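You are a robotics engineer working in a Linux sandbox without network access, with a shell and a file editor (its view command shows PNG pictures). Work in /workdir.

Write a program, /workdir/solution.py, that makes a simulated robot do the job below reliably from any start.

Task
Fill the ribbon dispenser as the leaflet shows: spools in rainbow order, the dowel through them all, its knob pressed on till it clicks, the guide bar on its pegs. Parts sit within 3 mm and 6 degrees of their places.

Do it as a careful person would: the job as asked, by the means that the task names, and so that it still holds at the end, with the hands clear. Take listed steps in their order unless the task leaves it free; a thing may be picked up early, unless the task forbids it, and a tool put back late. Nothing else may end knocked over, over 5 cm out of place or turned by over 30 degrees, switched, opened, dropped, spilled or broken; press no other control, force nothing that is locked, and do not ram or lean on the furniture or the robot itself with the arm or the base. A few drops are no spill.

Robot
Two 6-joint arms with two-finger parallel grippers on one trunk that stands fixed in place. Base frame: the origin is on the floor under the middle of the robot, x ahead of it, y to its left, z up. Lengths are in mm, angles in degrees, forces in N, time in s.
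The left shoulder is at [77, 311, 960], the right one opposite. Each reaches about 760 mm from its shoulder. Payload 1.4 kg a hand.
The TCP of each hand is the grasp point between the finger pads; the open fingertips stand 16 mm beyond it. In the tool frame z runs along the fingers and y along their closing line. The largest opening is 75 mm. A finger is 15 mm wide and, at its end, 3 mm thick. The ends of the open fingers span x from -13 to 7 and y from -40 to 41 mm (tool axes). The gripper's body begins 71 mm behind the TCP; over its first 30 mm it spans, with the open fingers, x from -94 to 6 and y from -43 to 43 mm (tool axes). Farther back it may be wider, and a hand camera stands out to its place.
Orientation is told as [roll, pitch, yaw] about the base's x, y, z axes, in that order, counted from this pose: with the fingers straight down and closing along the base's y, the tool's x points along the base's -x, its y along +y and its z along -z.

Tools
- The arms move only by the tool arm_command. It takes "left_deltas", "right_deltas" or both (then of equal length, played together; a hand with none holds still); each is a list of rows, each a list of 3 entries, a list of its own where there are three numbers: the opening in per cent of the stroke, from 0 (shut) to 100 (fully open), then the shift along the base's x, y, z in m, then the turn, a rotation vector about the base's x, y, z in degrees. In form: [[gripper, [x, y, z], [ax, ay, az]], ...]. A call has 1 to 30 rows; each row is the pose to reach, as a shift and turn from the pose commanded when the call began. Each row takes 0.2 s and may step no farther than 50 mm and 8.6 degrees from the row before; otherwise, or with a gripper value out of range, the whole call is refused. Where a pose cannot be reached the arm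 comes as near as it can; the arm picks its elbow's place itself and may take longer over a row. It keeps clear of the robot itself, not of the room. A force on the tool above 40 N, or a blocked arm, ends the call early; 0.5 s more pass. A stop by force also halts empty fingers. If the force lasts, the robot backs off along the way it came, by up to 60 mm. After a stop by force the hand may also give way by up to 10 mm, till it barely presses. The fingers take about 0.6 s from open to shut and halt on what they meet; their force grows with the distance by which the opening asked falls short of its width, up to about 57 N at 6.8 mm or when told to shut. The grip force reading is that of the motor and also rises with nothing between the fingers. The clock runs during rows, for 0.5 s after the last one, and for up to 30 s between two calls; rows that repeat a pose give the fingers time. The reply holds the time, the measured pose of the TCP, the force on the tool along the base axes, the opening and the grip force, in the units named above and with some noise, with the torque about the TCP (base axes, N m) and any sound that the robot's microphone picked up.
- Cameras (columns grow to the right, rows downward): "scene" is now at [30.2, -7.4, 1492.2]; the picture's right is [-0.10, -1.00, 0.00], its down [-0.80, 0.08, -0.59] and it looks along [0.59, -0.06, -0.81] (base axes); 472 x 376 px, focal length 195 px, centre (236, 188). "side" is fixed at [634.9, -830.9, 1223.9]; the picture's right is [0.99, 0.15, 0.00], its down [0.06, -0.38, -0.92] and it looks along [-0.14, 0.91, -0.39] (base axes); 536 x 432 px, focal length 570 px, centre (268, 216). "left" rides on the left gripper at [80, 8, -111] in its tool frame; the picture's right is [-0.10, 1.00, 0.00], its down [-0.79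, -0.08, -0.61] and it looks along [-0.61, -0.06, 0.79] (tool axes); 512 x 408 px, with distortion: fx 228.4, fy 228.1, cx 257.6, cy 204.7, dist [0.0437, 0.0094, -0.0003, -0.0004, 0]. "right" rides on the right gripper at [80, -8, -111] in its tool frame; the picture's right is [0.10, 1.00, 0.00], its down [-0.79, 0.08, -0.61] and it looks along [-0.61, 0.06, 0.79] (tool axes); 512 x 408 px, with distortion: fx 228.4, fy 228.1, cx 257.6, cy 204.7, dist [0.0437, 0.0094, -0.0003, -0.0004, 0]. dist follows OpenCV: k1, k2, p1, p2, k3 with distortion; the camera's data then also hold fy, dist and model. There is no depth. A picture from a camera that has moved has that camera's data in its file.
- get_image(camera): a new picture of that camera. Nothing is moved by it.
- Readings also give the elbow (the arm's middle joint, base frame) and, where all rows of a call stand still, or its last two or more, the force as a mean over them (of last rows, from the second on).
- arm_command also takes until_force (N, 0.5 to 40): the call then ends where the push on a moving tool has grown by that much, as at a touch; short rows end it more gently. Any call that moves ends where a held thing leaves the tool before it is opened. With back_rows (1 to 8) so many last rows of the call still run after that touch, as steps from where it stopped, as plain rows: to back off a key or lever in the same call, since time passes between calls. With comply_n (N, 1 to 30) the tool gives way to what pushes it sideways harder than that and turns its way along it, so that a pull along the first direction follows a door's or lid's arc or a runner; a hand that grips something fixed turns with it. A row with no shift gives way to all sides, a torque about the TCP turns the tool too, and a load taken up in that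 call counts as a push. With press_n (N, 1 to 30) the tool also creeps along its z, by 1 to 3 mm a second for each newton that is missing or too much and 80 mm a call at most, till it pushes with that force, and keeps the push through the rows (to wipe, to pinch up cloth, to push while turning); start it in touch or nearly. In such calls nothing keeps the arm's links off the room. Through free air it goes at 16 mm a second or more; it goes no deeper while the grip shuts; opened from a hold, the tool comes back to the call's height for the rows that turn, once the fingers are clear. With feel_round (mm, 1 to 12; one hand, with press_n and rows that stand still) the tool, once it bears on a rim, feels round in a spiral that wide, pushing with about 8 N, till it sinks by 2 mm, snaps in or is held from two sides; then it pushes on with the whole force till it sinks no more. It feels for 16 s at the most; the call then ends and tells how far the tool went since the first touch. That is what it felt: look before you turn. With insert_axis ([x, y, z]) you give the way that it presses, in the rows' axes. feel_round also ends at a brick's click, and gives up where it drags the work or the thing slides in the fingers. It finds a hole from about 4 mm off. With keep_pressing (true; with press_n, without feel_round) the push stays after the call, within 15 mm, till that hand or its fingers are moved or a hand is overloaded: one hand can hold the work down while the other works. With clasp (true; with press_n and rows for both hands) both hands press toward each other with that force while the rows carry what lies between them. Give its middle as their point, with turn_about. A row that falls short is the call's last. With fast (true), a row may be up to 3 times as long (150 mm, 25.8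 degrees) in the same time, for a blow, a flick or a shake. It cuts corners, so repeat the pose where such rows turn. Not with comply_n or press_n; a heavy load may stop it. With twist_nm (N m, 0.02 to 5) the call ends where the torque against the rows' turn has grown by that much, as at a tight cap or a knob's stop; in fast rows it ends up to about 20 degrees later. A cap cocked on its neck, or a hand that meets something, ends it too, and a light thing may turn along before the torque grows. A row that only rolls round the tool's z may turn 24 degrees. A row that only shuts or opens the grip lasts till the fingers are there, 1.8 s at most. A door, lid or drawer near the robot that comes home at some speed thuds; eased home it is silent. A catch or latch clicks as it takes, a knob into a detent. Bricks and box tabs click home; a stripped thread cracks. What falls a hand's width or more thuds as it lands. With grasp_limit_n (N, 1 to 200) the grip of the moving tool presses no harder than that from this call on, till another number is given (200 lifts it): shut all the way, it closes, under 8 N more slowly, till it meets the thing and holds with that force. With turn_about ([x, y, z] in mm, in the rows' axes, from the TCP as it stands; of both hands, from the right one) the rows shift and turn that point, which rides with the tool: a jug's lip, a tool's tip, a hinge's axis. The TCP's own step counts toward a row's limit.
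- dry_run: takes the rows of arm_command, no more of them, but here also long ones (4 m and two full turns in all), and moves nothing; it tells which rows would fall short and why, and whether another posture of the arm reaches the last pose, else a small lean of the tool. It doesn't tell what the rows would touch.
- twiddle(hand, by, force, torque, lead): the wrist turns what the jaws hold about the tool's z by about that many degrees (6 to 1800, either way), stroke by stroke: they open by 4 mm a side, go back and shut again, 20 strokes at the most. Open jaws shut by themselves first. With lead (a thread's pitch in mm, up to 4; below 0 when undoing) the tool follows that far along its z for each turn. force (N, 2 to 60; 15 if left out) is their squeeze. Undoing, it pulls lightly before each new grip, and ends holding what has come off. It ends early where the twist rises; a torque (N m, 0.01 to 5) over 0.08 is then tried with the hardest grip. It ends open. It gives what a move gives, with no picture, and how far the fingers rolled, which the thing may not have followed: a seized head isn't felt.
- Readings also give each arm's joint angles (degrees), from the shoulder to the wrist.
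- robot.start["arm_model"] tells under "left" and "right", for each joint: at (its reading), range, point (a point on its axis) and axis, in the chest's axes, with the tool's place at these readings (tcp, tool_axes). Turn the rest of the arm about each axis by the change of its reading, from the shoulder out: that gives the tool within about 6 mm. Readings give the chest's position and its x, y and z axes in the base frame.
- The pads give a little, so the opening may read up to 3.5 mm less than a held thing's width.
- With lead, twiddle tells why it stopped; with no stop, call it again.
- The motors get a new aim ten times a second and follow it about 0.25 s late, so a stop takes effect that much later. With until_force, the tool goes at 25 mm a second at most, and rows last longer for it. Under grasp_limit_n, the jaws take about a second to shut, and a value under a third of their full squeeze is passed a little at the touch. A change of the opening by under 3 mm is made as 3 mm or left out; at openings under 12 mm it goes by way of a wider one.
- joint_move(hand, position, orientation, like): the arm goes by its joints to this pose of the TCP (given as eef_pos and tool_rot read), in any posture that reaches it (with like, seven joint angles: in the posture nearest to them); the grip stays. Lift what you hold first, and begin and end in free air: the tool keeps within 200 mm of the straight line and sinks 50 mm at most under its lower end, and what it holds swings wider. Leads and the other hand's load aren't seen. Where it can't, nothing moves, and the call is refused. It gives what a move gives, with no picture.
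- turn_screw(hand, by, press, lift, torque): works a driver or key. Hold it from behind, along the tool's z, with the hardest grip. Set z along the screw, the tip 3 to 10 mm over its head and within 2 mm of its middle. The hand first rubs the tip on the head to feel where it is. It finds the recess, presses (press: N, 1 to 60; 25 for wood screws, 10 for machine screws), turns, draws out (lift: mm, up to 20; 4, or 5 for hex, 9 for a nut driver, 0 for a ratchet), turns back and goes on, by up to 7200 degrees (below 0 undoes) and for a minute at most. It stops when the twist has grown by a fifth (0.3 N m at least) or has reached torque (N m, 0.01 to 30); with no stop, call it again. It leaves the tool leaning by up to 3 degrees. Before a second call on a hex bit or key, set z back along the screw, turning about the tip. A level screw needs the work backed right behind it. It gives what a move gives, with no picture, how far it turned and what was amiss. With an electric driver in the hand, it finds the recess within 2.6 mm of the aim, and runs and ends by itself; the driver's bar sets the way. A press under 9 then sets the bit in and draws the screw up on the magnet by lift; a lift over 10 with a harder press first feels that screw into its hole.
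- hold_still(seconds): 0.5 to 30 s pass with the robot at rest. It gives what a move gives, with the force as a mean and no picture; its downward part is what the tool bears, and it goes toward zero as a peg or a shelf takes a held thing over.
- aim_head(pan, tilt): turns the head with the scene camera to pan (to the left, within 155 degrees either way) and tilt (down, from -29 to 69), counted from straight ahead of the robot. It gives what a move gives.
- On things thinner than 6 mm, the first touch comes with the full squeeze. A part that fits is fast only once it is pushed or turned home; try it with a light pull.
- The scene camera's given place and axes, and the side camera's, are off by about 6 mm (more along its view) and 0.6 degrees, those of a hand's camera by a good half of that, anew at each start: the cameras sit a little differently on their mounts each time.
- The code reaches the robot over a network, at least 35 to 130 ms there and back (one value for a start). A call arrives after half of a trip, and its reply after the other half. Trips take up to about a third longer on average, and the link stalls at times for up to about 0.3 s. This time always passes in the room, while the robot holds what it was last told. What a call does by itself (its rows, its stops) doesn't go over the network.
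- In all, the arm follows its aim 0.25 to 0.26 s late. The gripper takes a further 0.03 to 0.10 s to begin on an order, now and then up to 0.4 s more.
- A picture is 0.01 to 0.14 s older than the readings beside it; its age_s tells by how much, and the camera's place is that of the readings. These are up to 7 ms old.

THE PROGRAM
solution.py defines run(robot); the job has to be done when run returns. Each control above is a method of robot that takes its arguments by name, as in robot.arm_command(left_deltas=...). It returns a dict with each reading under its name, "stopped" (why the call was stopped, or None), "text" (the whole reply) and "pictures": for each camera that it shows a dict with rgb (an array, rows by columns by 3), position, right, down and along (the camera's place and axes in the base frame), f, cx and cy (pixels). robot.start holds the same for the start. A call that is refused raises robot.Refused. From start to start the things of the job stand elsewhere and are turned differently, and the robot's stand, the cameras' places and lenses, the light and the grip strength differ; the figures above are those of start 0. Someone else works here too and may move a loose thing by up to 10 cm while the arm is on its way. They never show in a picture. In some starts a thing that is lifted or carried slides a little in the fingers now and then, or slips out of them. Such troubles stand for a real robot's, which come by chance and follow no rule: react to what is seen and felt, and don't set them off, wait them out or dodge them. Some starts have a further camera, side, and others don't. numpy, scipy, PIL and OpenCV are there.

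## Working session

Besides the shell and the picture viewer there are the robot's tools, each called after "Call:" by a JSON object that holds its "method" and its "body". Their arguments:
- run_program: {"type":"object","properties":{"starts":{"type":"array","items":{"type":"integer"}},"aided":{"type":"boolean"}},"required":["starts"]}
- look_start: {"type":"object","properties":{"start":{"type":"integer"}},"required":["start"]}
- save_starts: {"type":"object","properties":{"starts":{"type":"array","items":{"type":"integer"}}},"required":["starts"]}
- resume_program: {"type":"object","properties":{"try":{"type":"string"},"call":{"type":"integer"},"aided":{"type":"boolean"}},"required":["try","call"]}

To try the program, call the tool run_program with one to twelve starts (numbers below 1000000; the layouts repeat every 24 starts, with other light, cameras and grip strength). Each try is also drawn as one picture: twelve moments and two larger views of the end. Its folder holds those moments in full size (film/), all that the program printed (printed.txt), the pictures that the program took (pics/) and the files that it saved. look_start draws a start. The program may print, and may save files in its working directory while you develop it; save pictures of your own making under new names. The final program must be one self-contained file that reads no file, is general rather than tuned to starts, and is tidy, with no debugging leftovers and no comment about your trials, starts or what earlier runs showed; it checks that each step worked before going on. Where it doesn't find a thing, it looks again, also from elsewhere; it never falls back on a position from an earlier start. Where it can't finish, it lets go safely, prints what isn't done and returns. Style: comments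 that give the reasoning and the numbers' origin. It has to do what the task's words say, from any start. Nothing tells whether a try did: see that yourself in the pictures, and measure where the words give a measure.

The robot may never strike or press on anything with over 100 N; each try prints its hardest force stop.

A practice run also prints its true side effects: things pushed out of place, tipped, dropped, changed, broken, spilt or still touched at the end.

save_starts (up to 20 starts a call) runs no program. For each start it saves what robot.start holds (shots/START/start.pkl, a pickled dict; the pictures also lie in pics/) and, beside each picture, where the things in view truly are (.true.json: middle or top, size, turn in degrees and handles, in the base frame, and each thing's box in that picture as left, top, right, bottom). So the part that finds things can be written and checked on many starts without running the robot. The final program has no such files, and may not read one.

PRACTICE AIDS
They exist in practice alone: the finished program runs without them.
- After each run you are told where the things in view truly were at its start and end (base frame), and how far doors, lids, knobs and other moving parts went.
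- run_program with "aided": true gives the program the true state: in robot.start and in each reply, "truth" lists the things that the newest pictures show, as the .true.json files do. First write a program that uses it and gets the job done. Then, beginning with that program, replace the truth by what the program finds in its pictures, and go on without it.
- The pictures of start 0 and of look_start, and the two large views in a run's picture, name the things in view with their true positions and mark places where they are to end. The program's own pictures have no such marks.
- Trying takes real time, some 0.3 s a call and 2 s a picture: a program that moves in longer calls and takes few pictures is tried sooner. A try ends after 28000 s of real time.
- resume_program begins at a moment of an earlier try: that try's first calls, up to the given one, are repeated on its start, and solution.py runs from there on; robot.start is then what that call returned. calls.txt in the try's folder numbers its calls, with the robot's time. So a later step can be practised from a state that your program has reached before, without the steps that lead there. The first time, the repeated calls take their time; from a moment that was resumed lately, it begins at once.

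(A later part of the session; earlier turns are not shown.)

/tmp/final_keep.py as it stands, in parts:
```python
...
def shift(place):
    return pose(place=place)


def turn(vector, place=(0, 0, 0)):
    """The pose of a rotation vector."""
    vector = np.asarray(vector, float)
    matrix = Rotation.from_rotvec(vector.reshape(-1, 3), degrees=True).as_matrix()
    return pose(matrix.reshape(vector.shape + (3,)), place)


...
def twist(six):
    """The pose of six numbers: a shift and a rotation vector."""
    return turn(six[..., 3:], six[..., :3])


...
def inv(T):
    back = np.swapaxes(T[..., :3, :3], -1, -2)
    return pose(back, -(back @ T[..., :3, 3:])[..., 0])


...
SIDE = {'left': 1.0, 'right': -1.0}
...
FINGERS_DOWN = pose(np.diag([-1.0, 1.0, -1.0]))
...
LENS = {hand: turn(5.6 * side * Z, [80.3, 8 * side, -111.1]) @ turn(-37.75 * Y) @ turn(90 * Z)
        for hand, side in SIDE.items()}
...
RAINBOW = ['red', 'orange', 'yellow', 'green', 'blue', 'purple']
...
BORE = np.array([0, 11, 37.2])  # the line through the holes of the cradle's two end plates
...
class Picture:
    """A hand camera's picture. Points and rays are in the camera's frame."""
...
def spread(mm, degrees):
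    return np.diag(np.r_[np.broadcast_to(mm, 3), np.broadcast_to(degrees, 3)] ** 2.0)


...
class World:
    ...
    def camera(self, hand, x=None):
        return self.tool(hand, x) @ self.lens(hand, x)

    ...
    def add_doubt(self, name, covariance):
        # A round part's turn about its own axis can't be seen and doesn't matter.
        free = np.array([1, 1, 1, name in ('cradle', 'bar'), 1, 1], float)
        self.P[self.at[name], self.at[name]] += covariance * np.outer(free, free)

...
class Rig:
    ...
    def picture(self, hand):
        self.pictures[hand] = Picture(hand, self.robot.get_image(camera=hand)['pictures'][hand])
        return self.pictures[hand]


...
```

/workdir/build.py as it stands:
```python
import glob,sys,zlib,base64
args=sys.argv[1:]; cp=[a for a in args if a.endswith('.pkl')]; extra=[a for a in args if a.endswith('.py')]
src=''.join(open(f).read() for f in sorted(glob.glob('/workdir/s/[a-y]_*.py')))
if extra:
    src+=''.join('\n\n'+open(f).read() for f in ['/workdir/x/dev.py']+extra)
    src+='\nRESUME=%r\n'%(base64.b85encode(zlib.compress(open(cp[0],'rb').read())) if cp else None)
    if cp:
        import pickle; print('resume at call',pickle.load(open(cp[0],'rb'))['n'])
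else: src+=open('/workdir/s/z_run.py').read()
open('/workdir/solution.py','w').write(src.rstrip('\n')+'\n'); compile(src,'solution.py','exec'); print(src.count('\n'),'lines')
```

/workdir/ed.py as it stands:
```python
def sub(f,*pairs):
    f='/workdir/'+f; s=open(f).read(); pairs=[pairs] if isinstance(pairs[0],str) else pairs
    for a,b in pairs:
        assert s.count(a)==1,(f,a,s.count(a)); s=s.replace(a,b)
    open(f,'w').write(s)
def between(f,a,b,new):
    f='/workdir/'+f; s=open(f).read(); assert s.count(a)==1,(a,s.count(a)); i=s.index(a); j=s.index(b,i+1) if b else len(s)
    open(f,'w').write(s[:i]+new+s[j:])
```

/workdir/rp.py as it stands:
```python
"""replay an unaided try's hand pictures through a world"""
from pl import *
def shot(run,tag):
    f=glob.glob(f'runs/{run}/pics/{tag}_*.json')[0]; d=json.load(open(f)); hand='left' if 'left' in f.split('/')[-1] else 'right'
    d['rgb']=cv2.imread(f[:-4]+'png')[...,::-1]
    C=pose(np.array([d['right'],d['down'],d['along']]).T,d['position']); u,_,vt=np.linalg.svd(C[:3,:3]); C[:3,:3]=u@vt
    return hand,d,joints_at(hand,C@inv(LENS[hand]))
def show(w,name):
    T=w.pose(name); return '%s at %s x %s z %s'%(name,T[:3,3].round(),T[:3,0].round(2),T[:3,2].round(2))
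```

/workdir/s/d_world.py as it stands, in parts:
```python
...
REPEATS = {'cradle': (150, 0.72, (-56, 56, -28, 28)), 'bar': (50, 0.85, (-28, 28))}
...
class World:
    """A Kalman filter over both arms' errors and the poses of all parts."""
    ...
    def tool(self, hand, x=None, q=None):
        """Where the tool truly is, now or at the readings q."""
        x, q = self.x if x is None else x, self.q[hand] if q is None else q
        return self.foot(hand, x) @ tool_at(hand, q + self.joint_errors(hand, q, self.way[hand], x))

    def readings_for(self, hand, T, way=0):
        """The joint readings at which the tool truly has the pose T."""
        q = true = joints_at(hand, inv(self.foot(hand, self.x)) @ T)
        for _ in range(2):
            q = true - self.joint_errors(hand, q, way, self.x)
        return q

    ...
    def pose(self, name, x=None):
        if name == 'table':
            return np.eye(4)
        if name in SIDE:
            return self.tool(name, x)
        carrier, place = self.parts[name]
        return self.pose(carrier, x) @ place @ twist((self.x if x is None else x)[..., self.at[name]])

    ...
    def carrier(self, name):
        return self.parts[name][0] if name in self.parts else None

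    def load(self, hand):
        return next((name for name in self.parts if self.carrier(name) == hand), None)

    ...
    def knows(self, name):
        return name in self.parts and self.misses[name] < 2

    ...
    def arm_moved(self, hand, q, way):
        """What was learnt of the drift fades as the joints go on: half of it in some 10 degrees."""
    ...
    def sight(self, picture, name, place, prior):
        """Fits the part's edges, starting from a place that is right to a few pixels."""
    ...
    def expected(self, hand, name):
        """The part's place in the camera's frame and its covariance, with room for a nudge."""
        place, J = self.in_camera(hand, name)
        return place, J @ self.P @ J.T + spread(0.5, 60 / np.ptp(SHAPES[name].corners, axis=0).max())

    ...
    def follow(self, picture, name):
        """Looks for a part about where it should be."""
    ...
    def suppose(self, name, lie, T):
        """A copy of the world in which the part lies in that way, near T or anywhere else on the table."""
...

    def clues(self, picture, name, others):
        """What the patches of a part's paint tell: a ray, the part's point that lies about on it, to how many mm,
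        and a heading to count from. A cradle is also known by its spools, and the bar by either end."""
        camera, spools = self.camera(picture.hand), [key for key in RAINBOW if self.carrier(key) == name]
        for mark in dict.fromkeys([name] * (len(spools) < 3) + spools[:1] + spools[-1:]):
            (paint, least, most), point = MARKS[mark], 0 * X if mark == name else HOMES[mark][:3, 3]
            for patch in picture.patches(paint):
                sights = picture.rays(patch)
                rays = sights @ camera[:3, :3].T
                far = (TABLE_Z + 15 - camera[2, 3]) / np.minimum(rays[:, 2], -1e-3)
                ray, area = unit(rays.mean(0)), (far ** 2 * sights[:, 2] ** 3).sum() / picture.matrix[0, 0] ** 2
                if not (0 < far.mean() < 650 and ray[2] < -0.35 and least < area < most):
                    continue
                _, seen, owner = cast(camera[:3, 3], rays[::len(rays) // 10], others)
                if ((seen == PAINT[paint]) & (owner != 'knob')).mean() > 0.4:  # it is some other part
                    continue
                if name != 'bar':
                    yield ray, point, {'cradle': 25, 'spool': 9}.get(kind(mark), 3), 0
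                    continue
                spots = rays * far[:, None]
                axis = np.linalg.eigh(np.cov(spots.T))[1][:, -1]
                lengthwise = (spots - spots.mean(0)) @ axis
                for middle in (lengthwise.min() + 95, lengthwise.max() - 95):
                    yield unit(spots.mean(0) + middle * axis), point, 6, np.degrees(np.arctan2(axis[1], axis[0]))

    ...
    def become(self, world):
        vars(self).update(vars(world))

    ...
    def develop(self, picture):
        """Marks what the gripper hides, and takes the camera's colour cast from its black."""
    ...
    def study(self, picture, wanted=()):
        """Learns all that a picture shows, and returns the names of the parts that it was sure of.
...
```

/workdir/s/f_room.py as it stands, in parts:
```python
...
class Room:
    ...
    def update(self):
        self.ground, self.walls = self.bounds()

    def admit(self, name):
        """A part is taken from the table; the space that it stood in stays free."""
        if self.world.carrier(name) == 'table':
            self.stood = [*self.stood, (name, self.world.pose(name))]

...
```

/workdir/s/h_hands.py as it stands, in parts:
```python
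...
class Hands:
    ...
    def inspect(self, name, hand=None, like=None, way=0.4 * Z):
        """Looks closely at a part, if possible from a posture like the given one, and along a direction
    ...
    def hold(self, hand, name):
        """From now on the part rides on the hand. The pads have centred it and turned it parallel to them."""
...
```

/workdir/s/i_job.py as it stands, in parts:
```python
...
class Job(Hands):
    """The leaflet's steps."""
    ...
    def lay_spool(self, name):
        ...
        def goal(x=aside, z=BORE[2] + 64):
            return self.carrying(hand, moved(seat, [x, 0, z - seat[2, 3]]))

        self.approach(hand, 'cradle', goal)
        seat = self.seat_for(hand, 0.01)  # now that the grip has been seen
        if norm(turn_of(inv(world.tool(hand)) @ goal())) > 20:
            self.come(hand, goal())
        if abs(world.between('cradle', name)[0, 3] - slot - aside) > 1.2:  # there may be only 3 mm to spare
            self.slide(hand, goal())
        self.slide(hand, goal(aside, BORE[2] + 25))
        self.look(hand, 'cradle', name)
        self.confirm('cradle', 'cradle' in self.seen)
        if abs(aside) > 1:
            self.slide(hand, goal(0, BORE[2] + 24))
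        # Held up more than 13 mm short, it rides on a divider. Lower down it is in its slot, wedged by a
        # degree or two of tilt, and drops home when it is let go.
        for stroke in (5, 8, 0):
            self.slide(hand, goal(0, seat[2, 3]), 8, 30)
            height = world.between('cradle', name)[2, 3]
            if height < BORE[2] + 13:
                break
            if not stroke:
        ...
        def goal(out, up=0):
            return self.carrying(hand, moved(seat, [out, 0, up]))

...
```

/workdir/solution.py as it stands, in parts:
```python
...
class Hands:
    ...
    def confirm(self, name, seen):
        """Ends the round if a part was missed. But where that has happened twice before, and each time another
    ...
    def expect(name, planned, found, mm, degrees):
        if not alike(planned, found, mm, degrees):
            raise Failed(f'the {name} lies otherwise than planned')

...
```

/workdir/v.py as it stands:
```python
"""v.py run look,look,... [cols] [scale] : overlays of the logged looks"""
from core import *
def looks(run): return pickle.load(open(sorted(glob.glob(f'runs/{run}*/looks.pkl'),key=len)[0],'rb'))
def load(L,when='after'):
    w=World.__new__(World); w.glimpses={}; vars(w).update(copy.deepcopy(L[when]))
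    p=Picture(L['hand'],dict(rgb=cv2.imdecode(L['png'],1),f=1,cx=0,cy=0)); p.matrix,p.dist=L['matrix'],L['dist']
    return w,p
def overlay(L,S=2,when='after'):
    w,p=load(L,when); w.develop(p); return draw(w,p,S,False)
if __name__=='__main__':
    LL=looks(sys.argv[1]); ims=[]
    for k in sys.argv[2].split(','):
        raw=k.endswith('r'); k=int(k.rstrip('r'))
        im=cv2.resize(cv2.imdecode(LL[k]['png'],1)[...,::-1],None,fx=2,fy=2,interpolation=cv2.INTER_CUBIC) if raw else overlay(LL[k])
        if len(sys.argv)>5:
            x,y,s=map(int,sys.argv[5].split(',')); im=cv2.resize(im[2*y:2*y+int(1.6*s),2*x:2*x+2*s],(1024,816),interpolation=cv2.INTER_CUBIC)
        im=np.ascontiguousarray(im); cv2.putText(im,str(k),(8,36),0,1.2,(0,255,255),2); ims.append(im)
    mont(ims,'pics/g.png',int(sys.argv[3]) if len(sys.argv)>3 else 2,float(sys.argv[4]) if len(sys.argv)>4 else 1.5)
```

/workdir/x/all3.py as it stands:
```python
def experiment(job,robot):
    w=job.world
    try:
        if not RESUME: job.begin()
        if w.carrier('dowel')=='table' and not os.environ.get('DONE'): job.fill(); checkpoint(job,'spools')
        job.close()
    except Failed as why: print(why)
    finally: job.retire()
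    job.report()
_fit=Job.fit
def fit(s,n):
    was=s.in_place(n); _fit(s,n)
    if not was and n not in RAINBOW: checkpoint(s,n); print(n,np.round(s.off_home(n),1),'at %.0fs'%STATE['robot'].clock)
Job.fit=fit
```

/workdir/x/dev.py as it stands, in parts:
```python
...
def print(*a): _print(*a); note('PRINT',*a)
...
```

View /workdir/pics/g.png

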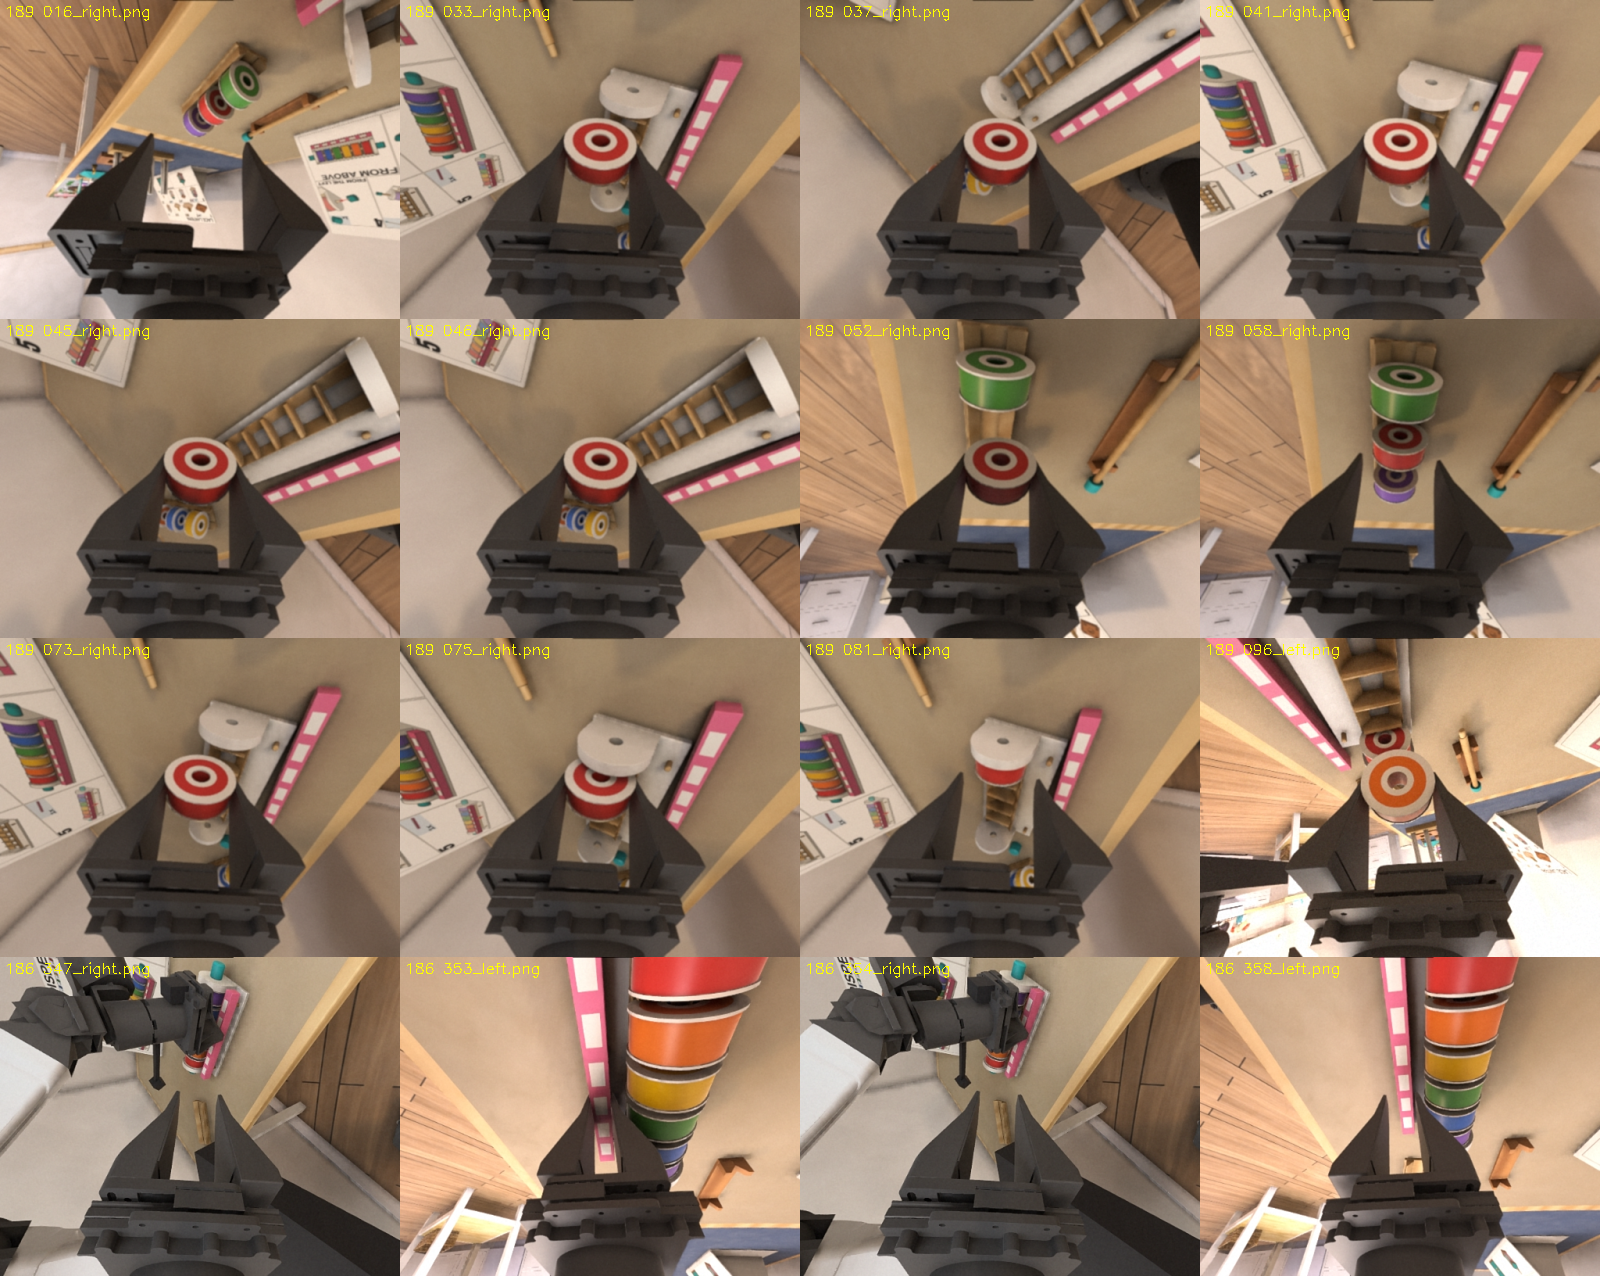

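```bash
cd /workdir && export OMP_NUM_THREADS=1 && sed -n 470,551p s/d_world.py; sed -n 1,62p s/d_world.py | grep -n "LIES\|REPEATS\|MARKS\|def fewest" -A5 | head -70; cat > x/rp189.py <<'E'
from rp import *
def job_for(run):
    class R: pass
    r=R(); r.start={'pictures':{}}
    for h in SIDE:
        d=json.load(open(f'runs/{run}/pics/000_{h}.json')); d['rgb']=cv2.imread(f'runs/{run}/pics/000_{h}.png')[...,::-1]
        C=pose(np.array([d['right'],d['down'],d['along']]).T,d['position']); u,_,vt=np.linalg.svd(C[:3,:3]); C[:3,:3]=u@vt
        T=C@inv(LENS[h])@inv(FINGERS_DOWN); r.start['pictures'][h]=d; r.start[h+'_eef_pos']=T[:3,3]; r.start[h+'_tool_rot']=Rotation.from_matrix(T[:3,:3]).as_euler('xyz',degrees=True)
    job=Job(r)
    for p in list(job.rig.pictures.values()): job.study(p)
    return job
ACC=[]; _acc=World.accept
def acc(w,hand,name,s): ACC.append('%s %.2f/%d'%(name[:3],s.share,s.count)); _acc(w,hand,name,s)
World.accept=acc
def cr(w):
    if 'cradle' not in w.parts: return ''
    T=w.pose('cradle'); return 'cradle %s yaw %.0f miss %d'%(T[:2,3].round(),np.degrees(np.arctan2(T[1,0],T[0,0])),w.misses['cradle'])
def see(job,run,tag,wanted=(),opening=None):
    w=job.world; hand,d,q=shot(run,tag); w.arm_moved(hand,q,np.sign(q-w.q[hand])*(np.abs(q-w.q[hand])>0.3))
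    if opening is not None: w.opening[hand]=opening
    ACC.clear(); job.p=Picture(hand,d); seen=job.study(job.p,wanted); print(tag,hand[0],wanted,ACC,cr(w),'tool',w.tool(hand)[:3,3].round(),flush=True); return seen
def upto(run='033_start189'):
    job=job_for(run); w=job.world
    for t in '003 006 010 013'.split(): see(job,run,t)
    see(job,run,'016',('red',)); see(job,run,'021',('red',),75); see(job,run,'024',('red',),75)
    hand='right'; q=w.readings_for(hand,w.tool(hand)@shift(22*Z)); w.arm_moved(hand,q,w.way[hand]); job.room.admit('red'); job.hold(hand,'red'); w.opening[hand]=52.8
    return job
E
cat > /tmp/q.py <<'E'
exec(open('x/rp189.py').read())
run='033_start189'; job=upto(); w=job.world
pickle.dump(vars(w),open('/tmp/w189.pkl','wb'))
see(job,run,'033',('cradle',)); w.misses['cradle']+=1
see(job,run,'037',('cradle',))
see(job,run,'041',('cradle',)); 
see(job,run,'045',('cradle',)); see(job,run,'046',('red',))
E
time python3 - < /tmp/q.py
```

```text
        that is half as bright as the face around it."""
        world, T = self.fork(), moved(lie, [*self.pose('knob')[:2, 3], TABLE_Z + 10.5])
        world.put('knob', 'table', T, along(T, spread([5, 5, 0.5], [0.2, 0.2, 7])))
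        sighting = world.follow(picture, 'knob')
        if sighting.share > 0.3:
            world.accept(picture.hand, 'knob', sighting)
        facing = -unit(sighting.place[:3, 3]) @ sighting.place[:3, 0]
        rings = np.multiply.outer([2.5, 7], turns(X, range(0, 360, 30))[:, :3, 1]) + 10 * np.sign(facing) * X
        spot, face = sample(picture.light, picture.project(apply(sighting.place, rings)))
        dark = np.percentile(spot, 25) < 0.75 * np.median(face)
        return world, sighting.share + 0.4 * (facing if dark else min(-facing, 0))

    def become(self, world):
        vars(self).update(vars(world))

    def fit_fingers(self, picture):
        """The outline of the open fingers tells how the camera sits on the hand."""
        a, b = FINGER_OUTLINE[:-1], FINGER_OUTLINE[1:]
        points = np.vstack([a + (b - a) * t for t in (0.2, 0.5, 0.8)]) + self.opening[picture.hand] / 2 * Y
        points, directions = np.vstack([points, points * [1, -1, 1]]), np.tile(unit(b - a), (3, 1))
        directions = np.vstack([directions, directions * [-1, 1, -1]])
        place, J = self.in_camera(picture.hand, picture.hand)
        prior = place, J @ self.P @ J.T + spread(0.3, 0.2)
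        for reach in (10, 6, 3, 2):
            uv, normal = picture.across(apply(place, points), directions @ place[:3, :3].T)
            offset, found = picture.finger_edges(uv, normal, reach)
            targets, no_bias = uv + offset[:, None] * normal, np.zeros((found.sum(), 1))
            place, information, pull, offs = self.fit(
                picture, place, prior, points[found], targets[found], normal[found], reach / 3, no_bias)
        if (np.abs(offs) < 0.9).sum() > 0.75 * len(points):
            # The outline's own errors are the same in every picture, so each counts for little.
            sighting = Sighting(place, information / 4, pull / 4, 1, len(offs))
            self.x, self.P, _ = self.learn(picture.hand, picture.hand, sighting)
            return True
        return False

    def develop(self, picture):
        """Marks what the gripper hides, and takes the camera's colour cast from its black."""
        hand, uv = picture.hand, picture.grid(3)
        lens = self.lens(hand)
        aloft, rays = shift(2000 * Z), picture.rays(uv) @ lens[:3, :3].T  # aloft, the table is out of the way
        seen = cast(apply(aloft, lens[:3, 3]), rays, {hand: (self.gripper(hand), aloft)})[2]
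        gripper = (seen == hand).reshape(uv.shape[:2]).astype(np.uint8)
        inner, outer = (change(gripper, np.ones((size, size))) for change, size in ((cv2.erode, 3), (cv2.dilate, 9)))
        inner, outer = (mask.repeat(3, 0).repeat(3, 1)[:picture.size[1], :picture.size[0]] > 0
                        for mask in (inner, outer))
        black = np.median(picture.rgb[inner], 0) + 0.5
        self.casts[hand].append(black / black.mean())
        picture.balance(GRIPPER_TINT / np.mean(self.casts[hand], 0), black.mean(), inner, outer)

    def study(self, picture, wanted=()):
        """Learns all that a picture shows, and returns the names of the parts that it was sure of.
        Those that are wanted are also looked for in the ways in which a fallen part may lie."""
        hand, seen = picture.hand, set()
        if not self.load(hand) and self.opening[hand] > 30:
            self.fit_fingers(picture)
        self.develop(picture)
        for name in filter(self.knows, SHAPES):
            self.nudge(name, 0.05, 0.03)
            sighting = self.follow(picture, name)
            matters = name in wanted or self.carrier(name) in SIDE
            if matters and sighting.count >= fewest(name) and sighting.share < 0.7:
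                sighting = self.follow_further(picture, name, sighting)
            least, doubtful, shifts = REPEATS.get(name, (0, 0, ()))
            for by in shifts:
                if self.carrier(name) == 'table' and sighting.count >= least and sighting.share < doubtful:
                    sighting = self.follow_further(picture, name, sighting, by)
            if sighting.count >= fewest(name) and sighting.share > 0.5:
                self.accept(hand, name, sighting)
                self.misses[name] = 0
                seen.add(name)
            elif sighting.count >= 25 and sighting.share < 0.35 and self.carrier(name) == 'table':
                # Under 25 degrees it may stand against the floor, where its edges can't be told.
                self.misses[name] += int(unit((self.camera(hand) - self.pose(name))[:3, 3])[2] > 0.42)
        for name in SHAPES:
            sought = name in wanted or self.misses[name] or name not in self.parts
            if sought and name not in seen and self.carrier(name) not in SIDE:
                if self.discover(picture, name, range(len(LIES[kind(name)]) if name in wanted else 1)):
                    seen.add(name)
        return seen & set(self.parts)


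5:LIES = {'cradle': [((0, 0, 0), 0, 0.05, 0.02, range(0, 360, 30), 18)],
6-        'spool': [((0, 0, 0), 34, 0.7, 0.7, range(0, 180, 30), 18), ((0, 0, 0), 29, 4, 3, range(0, 180, 30), 18),
7-                  ((0, 90, 0), 11.1, 2, 3, [0], 0.1)],
8-        'bar': [((0, 0, 0), 10, 0.2, 0.2, [0], 3), ((90, 0, 0), 8, 0.5, 0.5, [0, 180], 3),
9-                ((180, 0, 0), 10, 0.2, 0.2, [0], 3)],
10-        'dowel': [((0, 0, 0), 19, 1.5, 0.5, range(0, 360, 15), 9), ((0, -2, 0), 11, 1.5, 1, range(0, 360, 15), 9)],
--
14:KNOB_LIES = turn(np.array([90 * Y, -90 * Y, *np.outer(range(0, 360, 20), Z)]))
15-# The paint that gives a part away, and the least and most of it (mm2) that one view shows.
16:MARKS = {'cradle': ('white', 1200, 22000), 'bar': ('pink', 600, 7000), 'dowel': ('teal', 120, 900),
17-         'knob': ('teal', 120, 900), **{colour: (colour, 250, 3500) for colour in RAINBOW}}
18-# The cradle's slots and the bar's labels repeat, so a fit may be off by some of them. That is tried where
19-# there are at least so many edge points and less than this share is found, with these shifts in turn.
20:REPEATS = {'cradle': (150, 0.72, (-56, 56, -28, 28)), 'bar': (50, 0.85, (-28, 28))}
21-# An arm's errors, with the spread expected of each. The task gives 2 to 6 degrees for the whole arm
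22-# and some 3 mm for a camera, more along its view. Sag is in degrees per N m; the slack of a joint
23-# follows its last direction ('slack') or its load ('hang'); 'drift' is what is left at one posture.
24-ARM_ERRORS = {'offset': [2.5, 2, 2, 3, 2.5, 2.5], 'foot': [4, 4, 4, 0.5, 0.5, 0.01],
25-              'sag': [0.01, 0.04, 0.15, 0.4, 0.6, 1], 'slack': [0.025, 0.02, 0.02, 0.03, 0.035, 0.035],
--
51:def fewest(name):
52-    """The least number of edge points that counts as a sight of a part; a knob between the fingers shows few."""
53-    return 10 if name == 'knob' else 14
54-
55-
56-class Sighting:
003 l () ['ora 0.95/104', 'blu 0.94/106'] cradle [543.  82.] yaw -89 miss 0 tool [455. 449. 965.]
006 l () ['cra 0.76/17', 'yel 0.94/16', 'blu 0.78/27'] cradle [544.  82.] yaw -89 miss 0 tool [309. 346. 924.]
010 l () ['cra 0.89/410', 'ora 0.95/108', 'yel 0.96/154', 'blu 0.92/119', 'bar 1.00/21', 'dow 0.71/112', 'kno 1.00/17'] cradle [546.  78.] yaw -89 miss 0 tool [503. 122. 986.]
013 r () ['dow 0.75/55', 'red 0.92/86', 'pur 0.81/177'] cradle [547.  82.] yaw -89 miss 0 tool [ 459. -245.  910.]
016 r ('red',) ['cra 0.89/70', 'red 0.64/122', 'pur 0.79/68', 'bar 1.00/27', 'dow 0.56/132', 'gre 0.74/153'] cradle [547.  81.] yaw -89 miss 0 tool [ 435. -117.  883.]
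021 r ('red',) ['red 0.76/166', 'gre 0.80/184', 'pur 0.83/108', 'dow 0.77/114'] cradle [549.  86.] yaw -88 miss 0 tool [ 541. -151.  832.]
024 r ('red',) ['red 0.70/171', 'gre 0.79/189', 'pur 0.65/109', 'dow 0.57/97'] cradle [549.  86.] yaw -88 miss 0 tool [ 546. -156.  803.]
033 r ('cradle',) ['cra 0.93/164', 'red 0.89/150', 'bar 0.96/159', 'dow 0.83/35'] cradle [549.  86.] yaw -88 miss 0 tool [562.  15. 846.]
037 r ('cradle',) ['cra 0.97/338', 'red 0.85/151', 'yel 0.98/41', 'bar 1.00/144'] cradle [549.  86.] yaw -88 miss 0 tool [505. 136. 887.]
041 r ('cradle',) ['cra 0.94/166', 'red 0.88/154', 'bar 0.94/163', 'dow 0.87/30'] cradle [549.  86.] yaw -88 miss 0 tool [558.  20. 848.]
045 r ('cradle',) ['cra 0.93/376', 'red 0.88/159', 'ora 0.60/25', 'yel 0.91/99', 'blu 0.86/73', 'bar 0.98/138'] cradle [549.  86.] yaw -88 miss 0 tool [568.  99. 888.]
046 r ('red',) ['cra 0.94/382', 'red 0.87/159', 'ora 0.58/24', 'yel 0.92/103', 'blu 0.88/72', 'bar 0.98/138'] cradle [549.  86.] yaw -88 miss 0 tool [568.  99. 888.]
real	0m40.352s
user	0m38.545s
sys	0m0.564s
```

```bash
cd /workdir && python3 - <<'E'
import cv2,numpy as np,glob
fs=sorted(glob.glob('runs/033_start186/pics/*t.png'))[-20:-8]
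ims=[]
for f in fs:
    im=cv2.imread(f); im=cv2.resize(im,(340,271),interpolation=cv2.INTER_AREA); cv2.putText(im,f.split('start')[1].replace('/pics/',' '),(4,16),0,0.5,(0,255,255),1); ims.append(im)
cv2.imwrite('pics/h.png',np.vstack([np.hstack(ims[i:i+4]) for i in range(0,12,4)]))
E
```

```text
(no output)
```

View /workdir/pics/h.png

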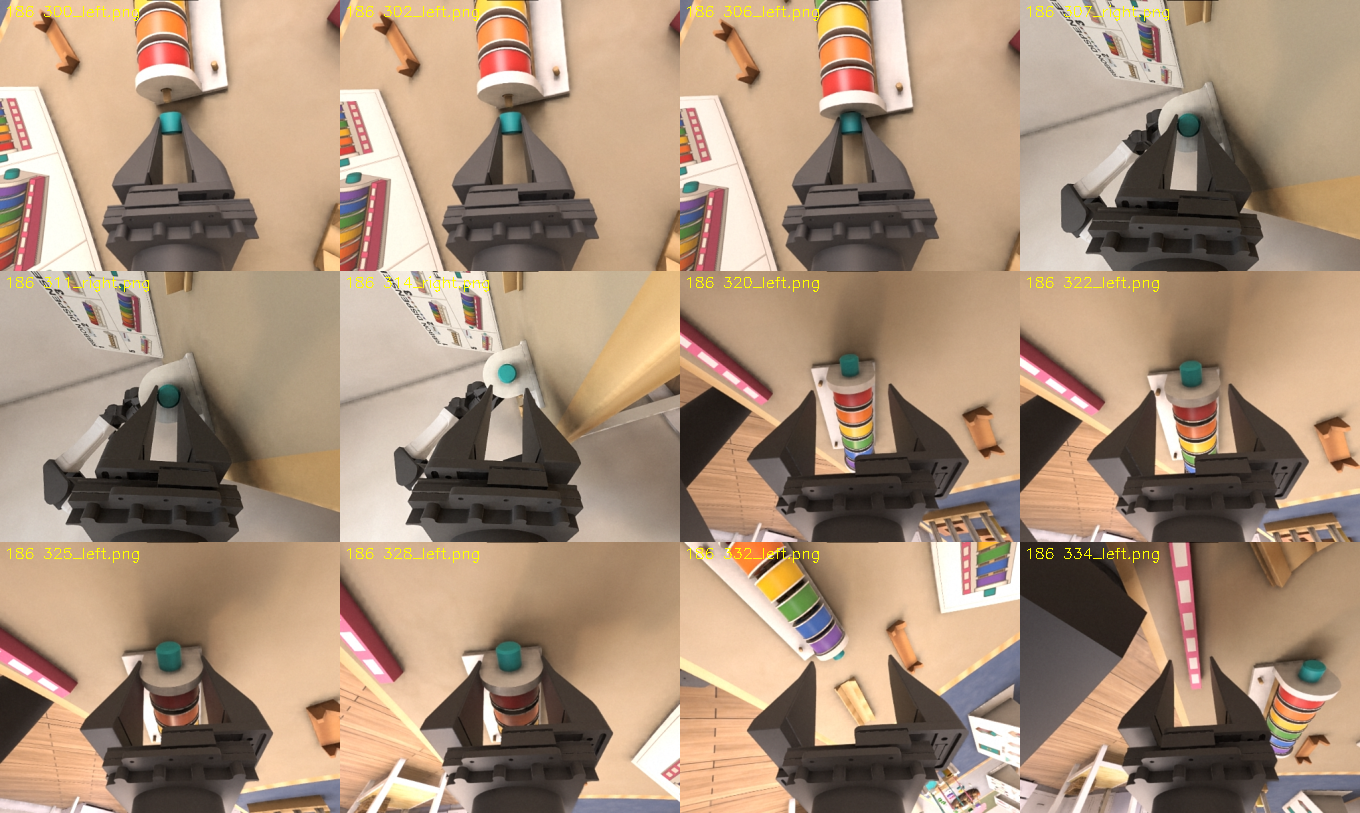

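```bash
cd /workdir && export OMP_NUM_THREADS=1 && grep -n "^BORE\|^PLATE " s/*.py; grep -n "default_rng" s/*.py; cat > /tmp/q1.py <<'E'
exec(open('x/rp189.py').read())
run='033_start189'
FLIP=shift(BORE*Y)@turn(180*Z)@shift(-BORE*Y)
job=job_for(run); w=job.world; print(cr(w),ACC)
w.parts['cradle']=('table',w.pose('cradle')@FLIP@inv(twist(w.x[w.at['cradle']]))); w.add_doubt('cradle',spread([2,2,0],[0,0,1]))
_f=World.follow
def f(w,p,n):
    s=_f(w,p,n)
    if n=='cradle' and s.count: ACC.append('(c %.2f/%d)'%(s.share,s.count))
    return s
World.follow=f
for t in '003 006 010 013'.split(): see(job,run,t)
see(job,run,'016',('red',)); see(job,run,'021',('red',),75); see(job,run,'024',('red',),75)
hand='right'; q=w.readings_for(hand,w.tool(hand)@shift(22*Z)); w.arm_moved(hand,q,w.way[hand]); job.room.admit('red'); job.hold(hand,'red'); w.opening[hand]=52.8
for t in '033 037 041 045'.split(): see(job,run,t,('cradle',))
E
cat > /tmp/q2.py <<'E'
exec(open('x/rp189.py').read())
run='033_start189'
_s=World.sight
def s_(w,p,n,place,prior):
    s=_s(w,p,n,place,prior)
    if n=='cradle':
        T=w.camera(p.hand)@s.place; ACC.append('(%s c %.2f/%d yaw %.0f)'%(p.hand[0],s.share,s.count,np.degrees(np.arctan2(T[1,0],T[0,0]))))
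    return s
World.sight=s_
_i=World.__init__
for seed in range(6):
    def init(w,*a): _i(w,*a); w.random=np.random.default_rng(seed)
    World.__init__=init; ACC.clear()
    job=job_for(run); print(seed,cr(job.world),[a for a in ACC if a[0]=='(' or a[:3]=='cra'],flush=True)
E
(python3 - < /tmp/q1.py > /tmp/o1.txt 2>&1 & python3 - < /tmp/q2.py > /tmp/o2.txt 2>&1; wait); cut -c1-330 /tmp/o1.txt /tmp/o2.txt
```

```text
s/b_shapes.py:153:BORE = np.array([0, 11, 37.2])  # the line through the holes of the cradle's two end plates
s/b_shapes.py:154:PLATE = (82, 92)  # inner and outer face of an end plate
s/d_world.py:81:        self.random = np.random.default_rng(0)
cradle [537.  89.] yaw -88 miss 0 ['ora 0.79/109', 'yel 0.99/90', 'blu 0.91/87', 'bar 0.84/57', 'yel 0.92/116', 'blu 0.72/18', 'bar 0.88/75', 'cra 0.85/123']
003 l () ['ora 0.95/104', 'blu 0.94/106'] cradle [552.  97.] yaw 91 miss 0 tool [455. 449. 965.]
006 l () ['(c 0.00/8)', 'yel 0.94/17', 'blu 0.80/30'] cradle [550.  99.] yaw 91 miss 0 tool [310. 345. 924.]
010 l () ['(c 0.70/393)', '(c 0.71/392)', '(c 0.71/394)', '(c 0.70/393)', '(c 0.70/393)', 'cra 0.70/393', 'ora 0.95/109', 'yel 0.96/151', 'blu 0.91/118', 'bar 1.00/21', 'kno 1.00/16'] cradle [559.  89.] yaw 92 miss 0 tool [495. 132. 987.]
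013 r () ['red 0.92/84', 'pur 0.81/176'] cradle [559.  90.] yaw 92 miss 0 tool [ 454. -238.  910.]
016 r ('red',) ['(c 0.65/77)', 'cra 0.65/77', 'red 0.63/121', 'pur 0.79/66', 'bar 1.00/25', 'gre 0.77/157'] cradle [559.  89.] yaw 92 miss 0 tool [ 429. -111.  883.]
021 r ('red',) ['red 0.77/169', 'gre 0.81/185', 'pur 0.83/108', 'dow 0.76/116'] cradle [559.  89.] yaw 92 miss 0 tool [ 533. -148.  831.]
024 r ('red',) ['red 0.70/168', 'gre 0.81/190', 'pur 0.64/106', 'dow 0.54/100'] cradle [559.  89.] yaw 92 miss 0 tool [ 537. -153.  803.]
033 r ('cradle',) ['(c 0.48/157)', '(c 0.49/160)', '(c 0.03/245)', '(c 0.04/96)', '(c 0.10/188)', '(c 0.31/134)', 'red 0.87/153', 'bar 0.96/158', 'dow 0.82/34'] cradle [559.  89.] yaw 92 miss 0 tool [553.  18. 845.]
037 r ('cradle',) ['(c 0.62/317)', '(c 0.62/317)', '(c 0.41/216)', '(c 0.35/348)', '(c 0.44/272)', '(c 0.40/343)', 'cra 0.62/317', 'red 0.84/158', 'yel 0.97/40', 'bar 1.00/145'] cradle [559.  89.] yaw 92 miss 0 tool [494. 139. 887.]
041 r ('cradle',) ['(c 0.45/161)', '(c 0.47/161)', '(c 0.11/227)', '(c 0.08/102)', '(c 0.12/194)', '(c 0.24/150)', 'red 0.89/152', 'bar 0.95/162', 'dow 0.90/30'] cradle [559.  89.] yaw 92 miss 0 tool [549.  23. 847.]
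045 r ('cradle',) ['(c 0.59/407)', '(c 0.59/407)', '(c 0.47/357)', '(c 0.49/229)', '(c 0.54/397)', '(c 0.56/306)', 'cra 0.59/407', 'red 0.87/161', 'ora 0.57/23', 'yel 0.91/96', 'blu 0.87/76', 'bar 0.98/138'] cradle [559.  89.] yaw 92 miss 0 tool [557. 102. 888.]
0 cradle [537.  89.] yaw -88 miss 0 ['(l c 0.46/206 yaw 91)', '(l c 0.05/303 yaw -78)', '(l c 0.02/291 yaw 11)', '(l c 0.31/54 yaw 101)', '(r c 0.13/234 yaw -79)', '(r c 0.85/123 yaw -88)', '(r c 0.00/1 yaw 22)', '(r c 0.00/0 yaw -80)', 'cra 0.85/123']
1 cradle [542.  88.] yaw -87 miss 0 ['(l c 0.03/250 yaw -107)', '(l c 0.78/141 yaw -89)', '(l c 0.13/366 yaw -79)', '(l c 0.31/127 yaw 101)', 'cra 0.78/141', '(r c 0.82/127 yaw -87)', 'cra 0.82/127']
2 cradle [543.  89.] yaw -87 miss 0 ['(l c 0.03/262 yaw -103)', '(l c 0.02/299 yaw -79)', '(l c 0.78/134 yaw -89)', '(l c 0.02/186 yaw -87)', 'cra 0.78/134', '(r c 0.83/126 yaw -87)', 'cra 0.83/126']
3 cradle [543.  88.] yaw -87 miss 0 ['(l c 0.80/134 yaw -89)', '(l c 0.17/264 yaw -79)', '(l c 0.43/207 yaw 91)', '(l c 0.18/279 yaw 101)', 'cra 0.80/134', '(r c 0.84/120 yaw -87)', 'cra 0.84/120']
4 cradle [542.  87.] yaw -87 miss 0 ['(l c 0.80/141 yaw -89)', '(l c 0.05/266 yaw 95)', '(l c 0.15/170 yaw -79)', '(l c 0.02/214 yaw -78)', 'cra 0.80/141', '(r c 0.83/126 yaw -87)', 'cra 0.83/126']
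5 cradle [542.  87.] yaw -87 miss 0 ['(l c 0.79/136 yaw -89)', '(l c 0.18/266 yaw 101)', '(l c 0.01/303 yaw 60)', '(l c 0.02/265 yaw -58)', 'cra 0.79/136', '(r c 0.81/126 yaw -87)', 'cra 0.81/126']
```

```bash
cd /workdir && export OMP_NUM_THREADS=1 && python3 - <<'E'
from ed import *
sub('s/d_world.py','''    def clues(self, picture, name, others):''','''    def turn_round(self, picture, poor):
        """The cradle fits poorly. But for its pegs' side it is the same from either end: does it stand the other
        way round, with its slots where they are?"""
        half_turn = turn(180 * Z, 2 * BORE * Y)
        world = self.suppose('cradle', 0, self.pose('cradle') @ half_turn)
        sighting = world.sight(picture, 'cradle', poor.place @ half_turn, world.expected(picture.hand, 'cradle'))
        if sighting.count < 0.6 * poor.count or sighting.share <= max(poor.share + 0.12, 0.6):
            return poor
        self.become(world)
        return sighting

    def clues(self, picture, name, others):''')
sub('s/d_world.py','''            least, doubtful, shifts = REPEATS.get(name, (0, 0, ()))
''','''            if name == 'cradle' and sighting.count >= 100 and 0.3 < sighting.share < 0.8:
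                sighting = self.turn_round(picture, sighting)
            least, doubtful, shifts = REPEATS.get(name, (0, 0, ()))
''')
E
awk 'length>120' s/*.py
cat > /tmp/q2.py <<'E'
from v import *
import random
out=[]; t0=time.time(); runs=sorted(glob.glob('runs/028_*/looks.pkl')+glob.glob('runs/030_*/looks.pkl')+glob.glob('runs/027_*/looks.pkl'))
print(inspect.getsource(looks) if 0 else '')
part=int(os.environ['PART'])
for f in runs[part::2]:
    for i,L in enumerate(pickle.load(open(f,'rb'))):
        if time.time()-t0>100: break
        w=World.__new__(World); vars(w).update(copy.deepcopy(L['before']))
        if not w.knows('cradle') or (i%3 and 'cradle' not in L['wanted']): continue
        m=L['matrix']; p=Picture(L['hand'],dict(rgb=cv2.imdecode(L['png'],1),f=m[0,0],fy=m[1,1],cx=m[0,2],cy=m[1,2],dist=L['dist']))
        w.develop(p); s=w.follow(p,'cradle')
        if s.count>=100 and 0.3<s.share<0.8:
            half=turn(180*Z,2*BORE*Y); world=w.suppose('cradle',0,w.pose('cradle')@half)
            t=world.sight(p,'cradle',s.place@half,world.expected(p.hand,'cradle'))
            out.append((round(t.share-s.share,2),round(s.share,2),round(t.share,2),s.count,t.count,f[5:17],i,sum(w.carrier(k)=='cradle' for k in RAINBOW if k in w.parts)))
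print(len(out)); [print(*o) for o in sorted(out)[::-1][:6]]
E
(PART=0 python3 - < /tmp/q2.py > /tmp/o2.txt 2>&1 & (python3 - < /tmp/q1.py > /tmp/o1.txt 2>&1; PART=1 timeout 130 python3 - < /tmp/q2.py > /tmp/o3.txt 2>&1); wait); cut -c1-250 /tmp/o1.txt /tmp/o2.txt /tmp/o3.txt
```

```text
cradle [537.  89.] yaw -88 miss 0 ['ora 0.79/109', 'yel 0.99/90', 'blu 0.91/87', 'bar 0.84/57', 'yel 0.92/116', 'blu 0.72/18', 'bar 0.88/75', 'cra 0.85/123']
003 l () ['ora 0.95/104', 'blu 0.94/106'] cradle [552.  97.] yaw 91 miss 0 tool [455. 449. 965.]
006 l () ['(c 0.00/8)', 'yel 0.94/17', 'blu 0.80/30'] cradle [550.  99.] yaw 91 miss 0 tool [310. 345. 924.]
010 l () ['(c 0.70/393)', 'cra 0.89/409', 'ora 0.95/107', 'yel 0.95/155', 'blu 0.92/119', 'bar 1.00/21', 'kno 1.00/17'] cradle [546.  78.] yaw -89 miss 0 tool [503. 122. 986.]
013 r () ['red 0.93/85', 'pur 0.81/174'] cradle [547.  80.] yaw -89 miss 0 tool [ 458. -248.  911.]
016 r ('red',) ['(c 0.89/70)', 'cra 0.89/70', 'red 0.62/127', 'pur 0.82/65', 'bar 1.00/26', 'gre 0.75/154'] cradle [546.  83.] yaw -89 miss 0 tool [ 435. -115.  883.]
021 r ('red',) ['red 0.77/165', 'gre 0.80/184', 'pur 0.83/108', 'dow 0.80/113'] cradle [547.  84.] yaw -89 miss 0 tool [ 540. -152.  831.]
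024 r ('red',) ['red 0.70/168', 'gre 0.80/189', 'pur 0.66/107', 'dow 0.59/101'] cradle [548.  84.] yaw -89 miss 0 tool [ 545. -157.  803.]
033 r ('cradle',) ['(c 0.93/164)', 'cra 0.93/164', 'red 0.89/153', 'bar 0.96/159', 'dow 0.82/34'] cradle [548.  85.] yaw -88 miss 0 tool [562.  15. 846.]
037 r ('cradle',) ['(c 0.96/340)', 'cra 0.96/340', 'red 0.84/153', 'yel 0.97/40', 'bar 1.00/144'] cradle [548.  86.] yaw -88 miss 0 tool [504. 136. 887.]
041 r ('cradle',) ['(c 0.93/168)', 'cra 0.93/168', 'red 0.88/156', 'bar 0.95/163', 'dow 0.83/30'] cradle [548.  86.] yaw -88 miss 0 tool [558.  20. 848.]
045 r ('cradle',) ['(c 0.94/376)', 'cra 0.94/376', 'red 0.88/160', 'ora 0.58/24', 'yel 0.90/101', 'blu 0.88/74', 'bar 0.98/138'] cradle [548.  86.] yaw -88 miss 0 tool [567.  99. 888.]

30
0.06 0.75 0.81 105 89 027_start138 58 6
-0.01 0.75 0.74 106 94 027_start138 57 6
-0.02 0.78 0.76 103 91 027_start138 59 6
-0.07 0.74 0.67 160 123 027_start138 55 6
-0.08 0.72 0.64 135 116 027_start138 61 6
-0.11 0.53 0.43 193 243 027_start138 3 0

43
0.09 0.7 0.79 130 101 027_start137 57 6
-0.08 0.77 0.69 153 116 027_start137 67 6
-0.09 0.78 0.69 120 125 027_start137 50 6
-0.1 0.78 0.68 121 118 027_start137 48 6
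-0.11 0.79 0.68 105 75 027_start137 68 6
-0.16 0.76 0.6 135 155 027_start145 6 0
```

```bash
cd /workdir && export OMP_NUM_THREADS=1 && python3 - <<'E'
from ed import *
sub('s/d_world.py','''        """The cradle fits poorly. But for its pegs' side it is the same from either end: does it stand the other
        way round, with its slots where they are?"""
''','''        """Plates and dividers are the same from either end, so an empty cradle that is taken the wrong way round
        still fits by half or more. Does it fit better when turned? Spools would hide what tells the two apart."""
        if poor.count < 100 or not 0.3 < poor.share < 0.8 or 'cradle' in map(self.carrier, RAINBOW):
            return poor
''')
sub('s/d_world.py','''            if name == 'cradle' and sighting.count >= 100 and 0.3 < sighting.share < 0.8:
''','''            if name == 'cradle':
''')
sub('s/i_job.py','''        self.confirm('cradle', 'cradle' in self.seen)
        if abs(aside) > 1:''','''        self.confirm('cradle', 'cradle' in self.seen)
        self.expect('cradle', world.tool(hand), goal(aside, BORE[2] + 25), 20, 20)
        if abs(aside) > 1:''')
E
awk 'length>120' s/*.py; grep -n "def carrier" -A3 s/d_world.py
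(python3 - < /tmp/q1.py > /tmp/o1.txt 2>&1 & T=200 python3 fake.py 21 x/all3.py > /tmp/f2.txt 2>&1; wait); sed -n '4p;9p' /tmp/o1.txt | cut -c1-200; cat /tmp/f2.txt
python3 build.py && cp solution.py old/solution_034.py && rm -rf old/s_034 && cp -r s old/s_034 && diff old/solution_033.py solution.py
```

```text
124:    def carrier(self, name):
125-        return self.parts[name][0] if name in self.parts else None
126-
127-    def load(self, hand):
010 l () ['(c 0.70/393)', 'cra 0.89/409', 'ora 0.95/107', 'yel 0.95/155', 'blu 0.92/119', 'bar 1.00/21', 'kno 1.00/17'] cradle [546.  78.] yaw -89 miss 0 tool [503. 122. 986.]
033 r ('cradle',) ['(c 0.93/164)', 'cra 0.93/164', 'red 0.89/153', 'bar 0.96/159', 'dow 0.82/34'] cradle [548.  85.] yaw -88 miss 0 tool [562.  15. 846.]
--- layout 21
dowel [0.5 0. ] at 396s
knob [0. 0.] at 487s
bar [2. 0.] at 554s
The dispenser is filled.
sim 566s real 78s calls 250 wall 67
2730 lines
960a961,973
>     def turn_round(self, picture, poor):
>         """Plates and dividers are the same from either end, so an empty cradle that is taken the wrong way round
>         still fits by half or more. Does it fit better when turned? Spools would hide what tells the two apart."""
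>         if poor.count < 100 or not 0.3 < poor.share < 0.8 or 'cradle' in map(self.carrier, RAINBOW):
>             return poor
>         half_turn = turn(180 * Z, 2 * BORE * Y)
>         world = self.suppose('cradle', 0, self.pose('cradle') @ half_turn)
>         sighting = world.sight(picture, 'cradle', poor.place @ half_turn, world.expected(picture.hand, 'cradle'))
>         if sighting.count < 0.6 * poor.count or sighting.share <= max(poor.share + 0.12, 0.6):
>             return poor
>         self.become(world)
>         return sighting
> 
1099a1113,1114
>             if name == 'cradle':
>                 sighting = self.turn_round(picture, sighting)
2286a2302
>         self.expect('cradle', world.tool(hand), goal(aside, BORE[2] + 25), 20, 20)
```

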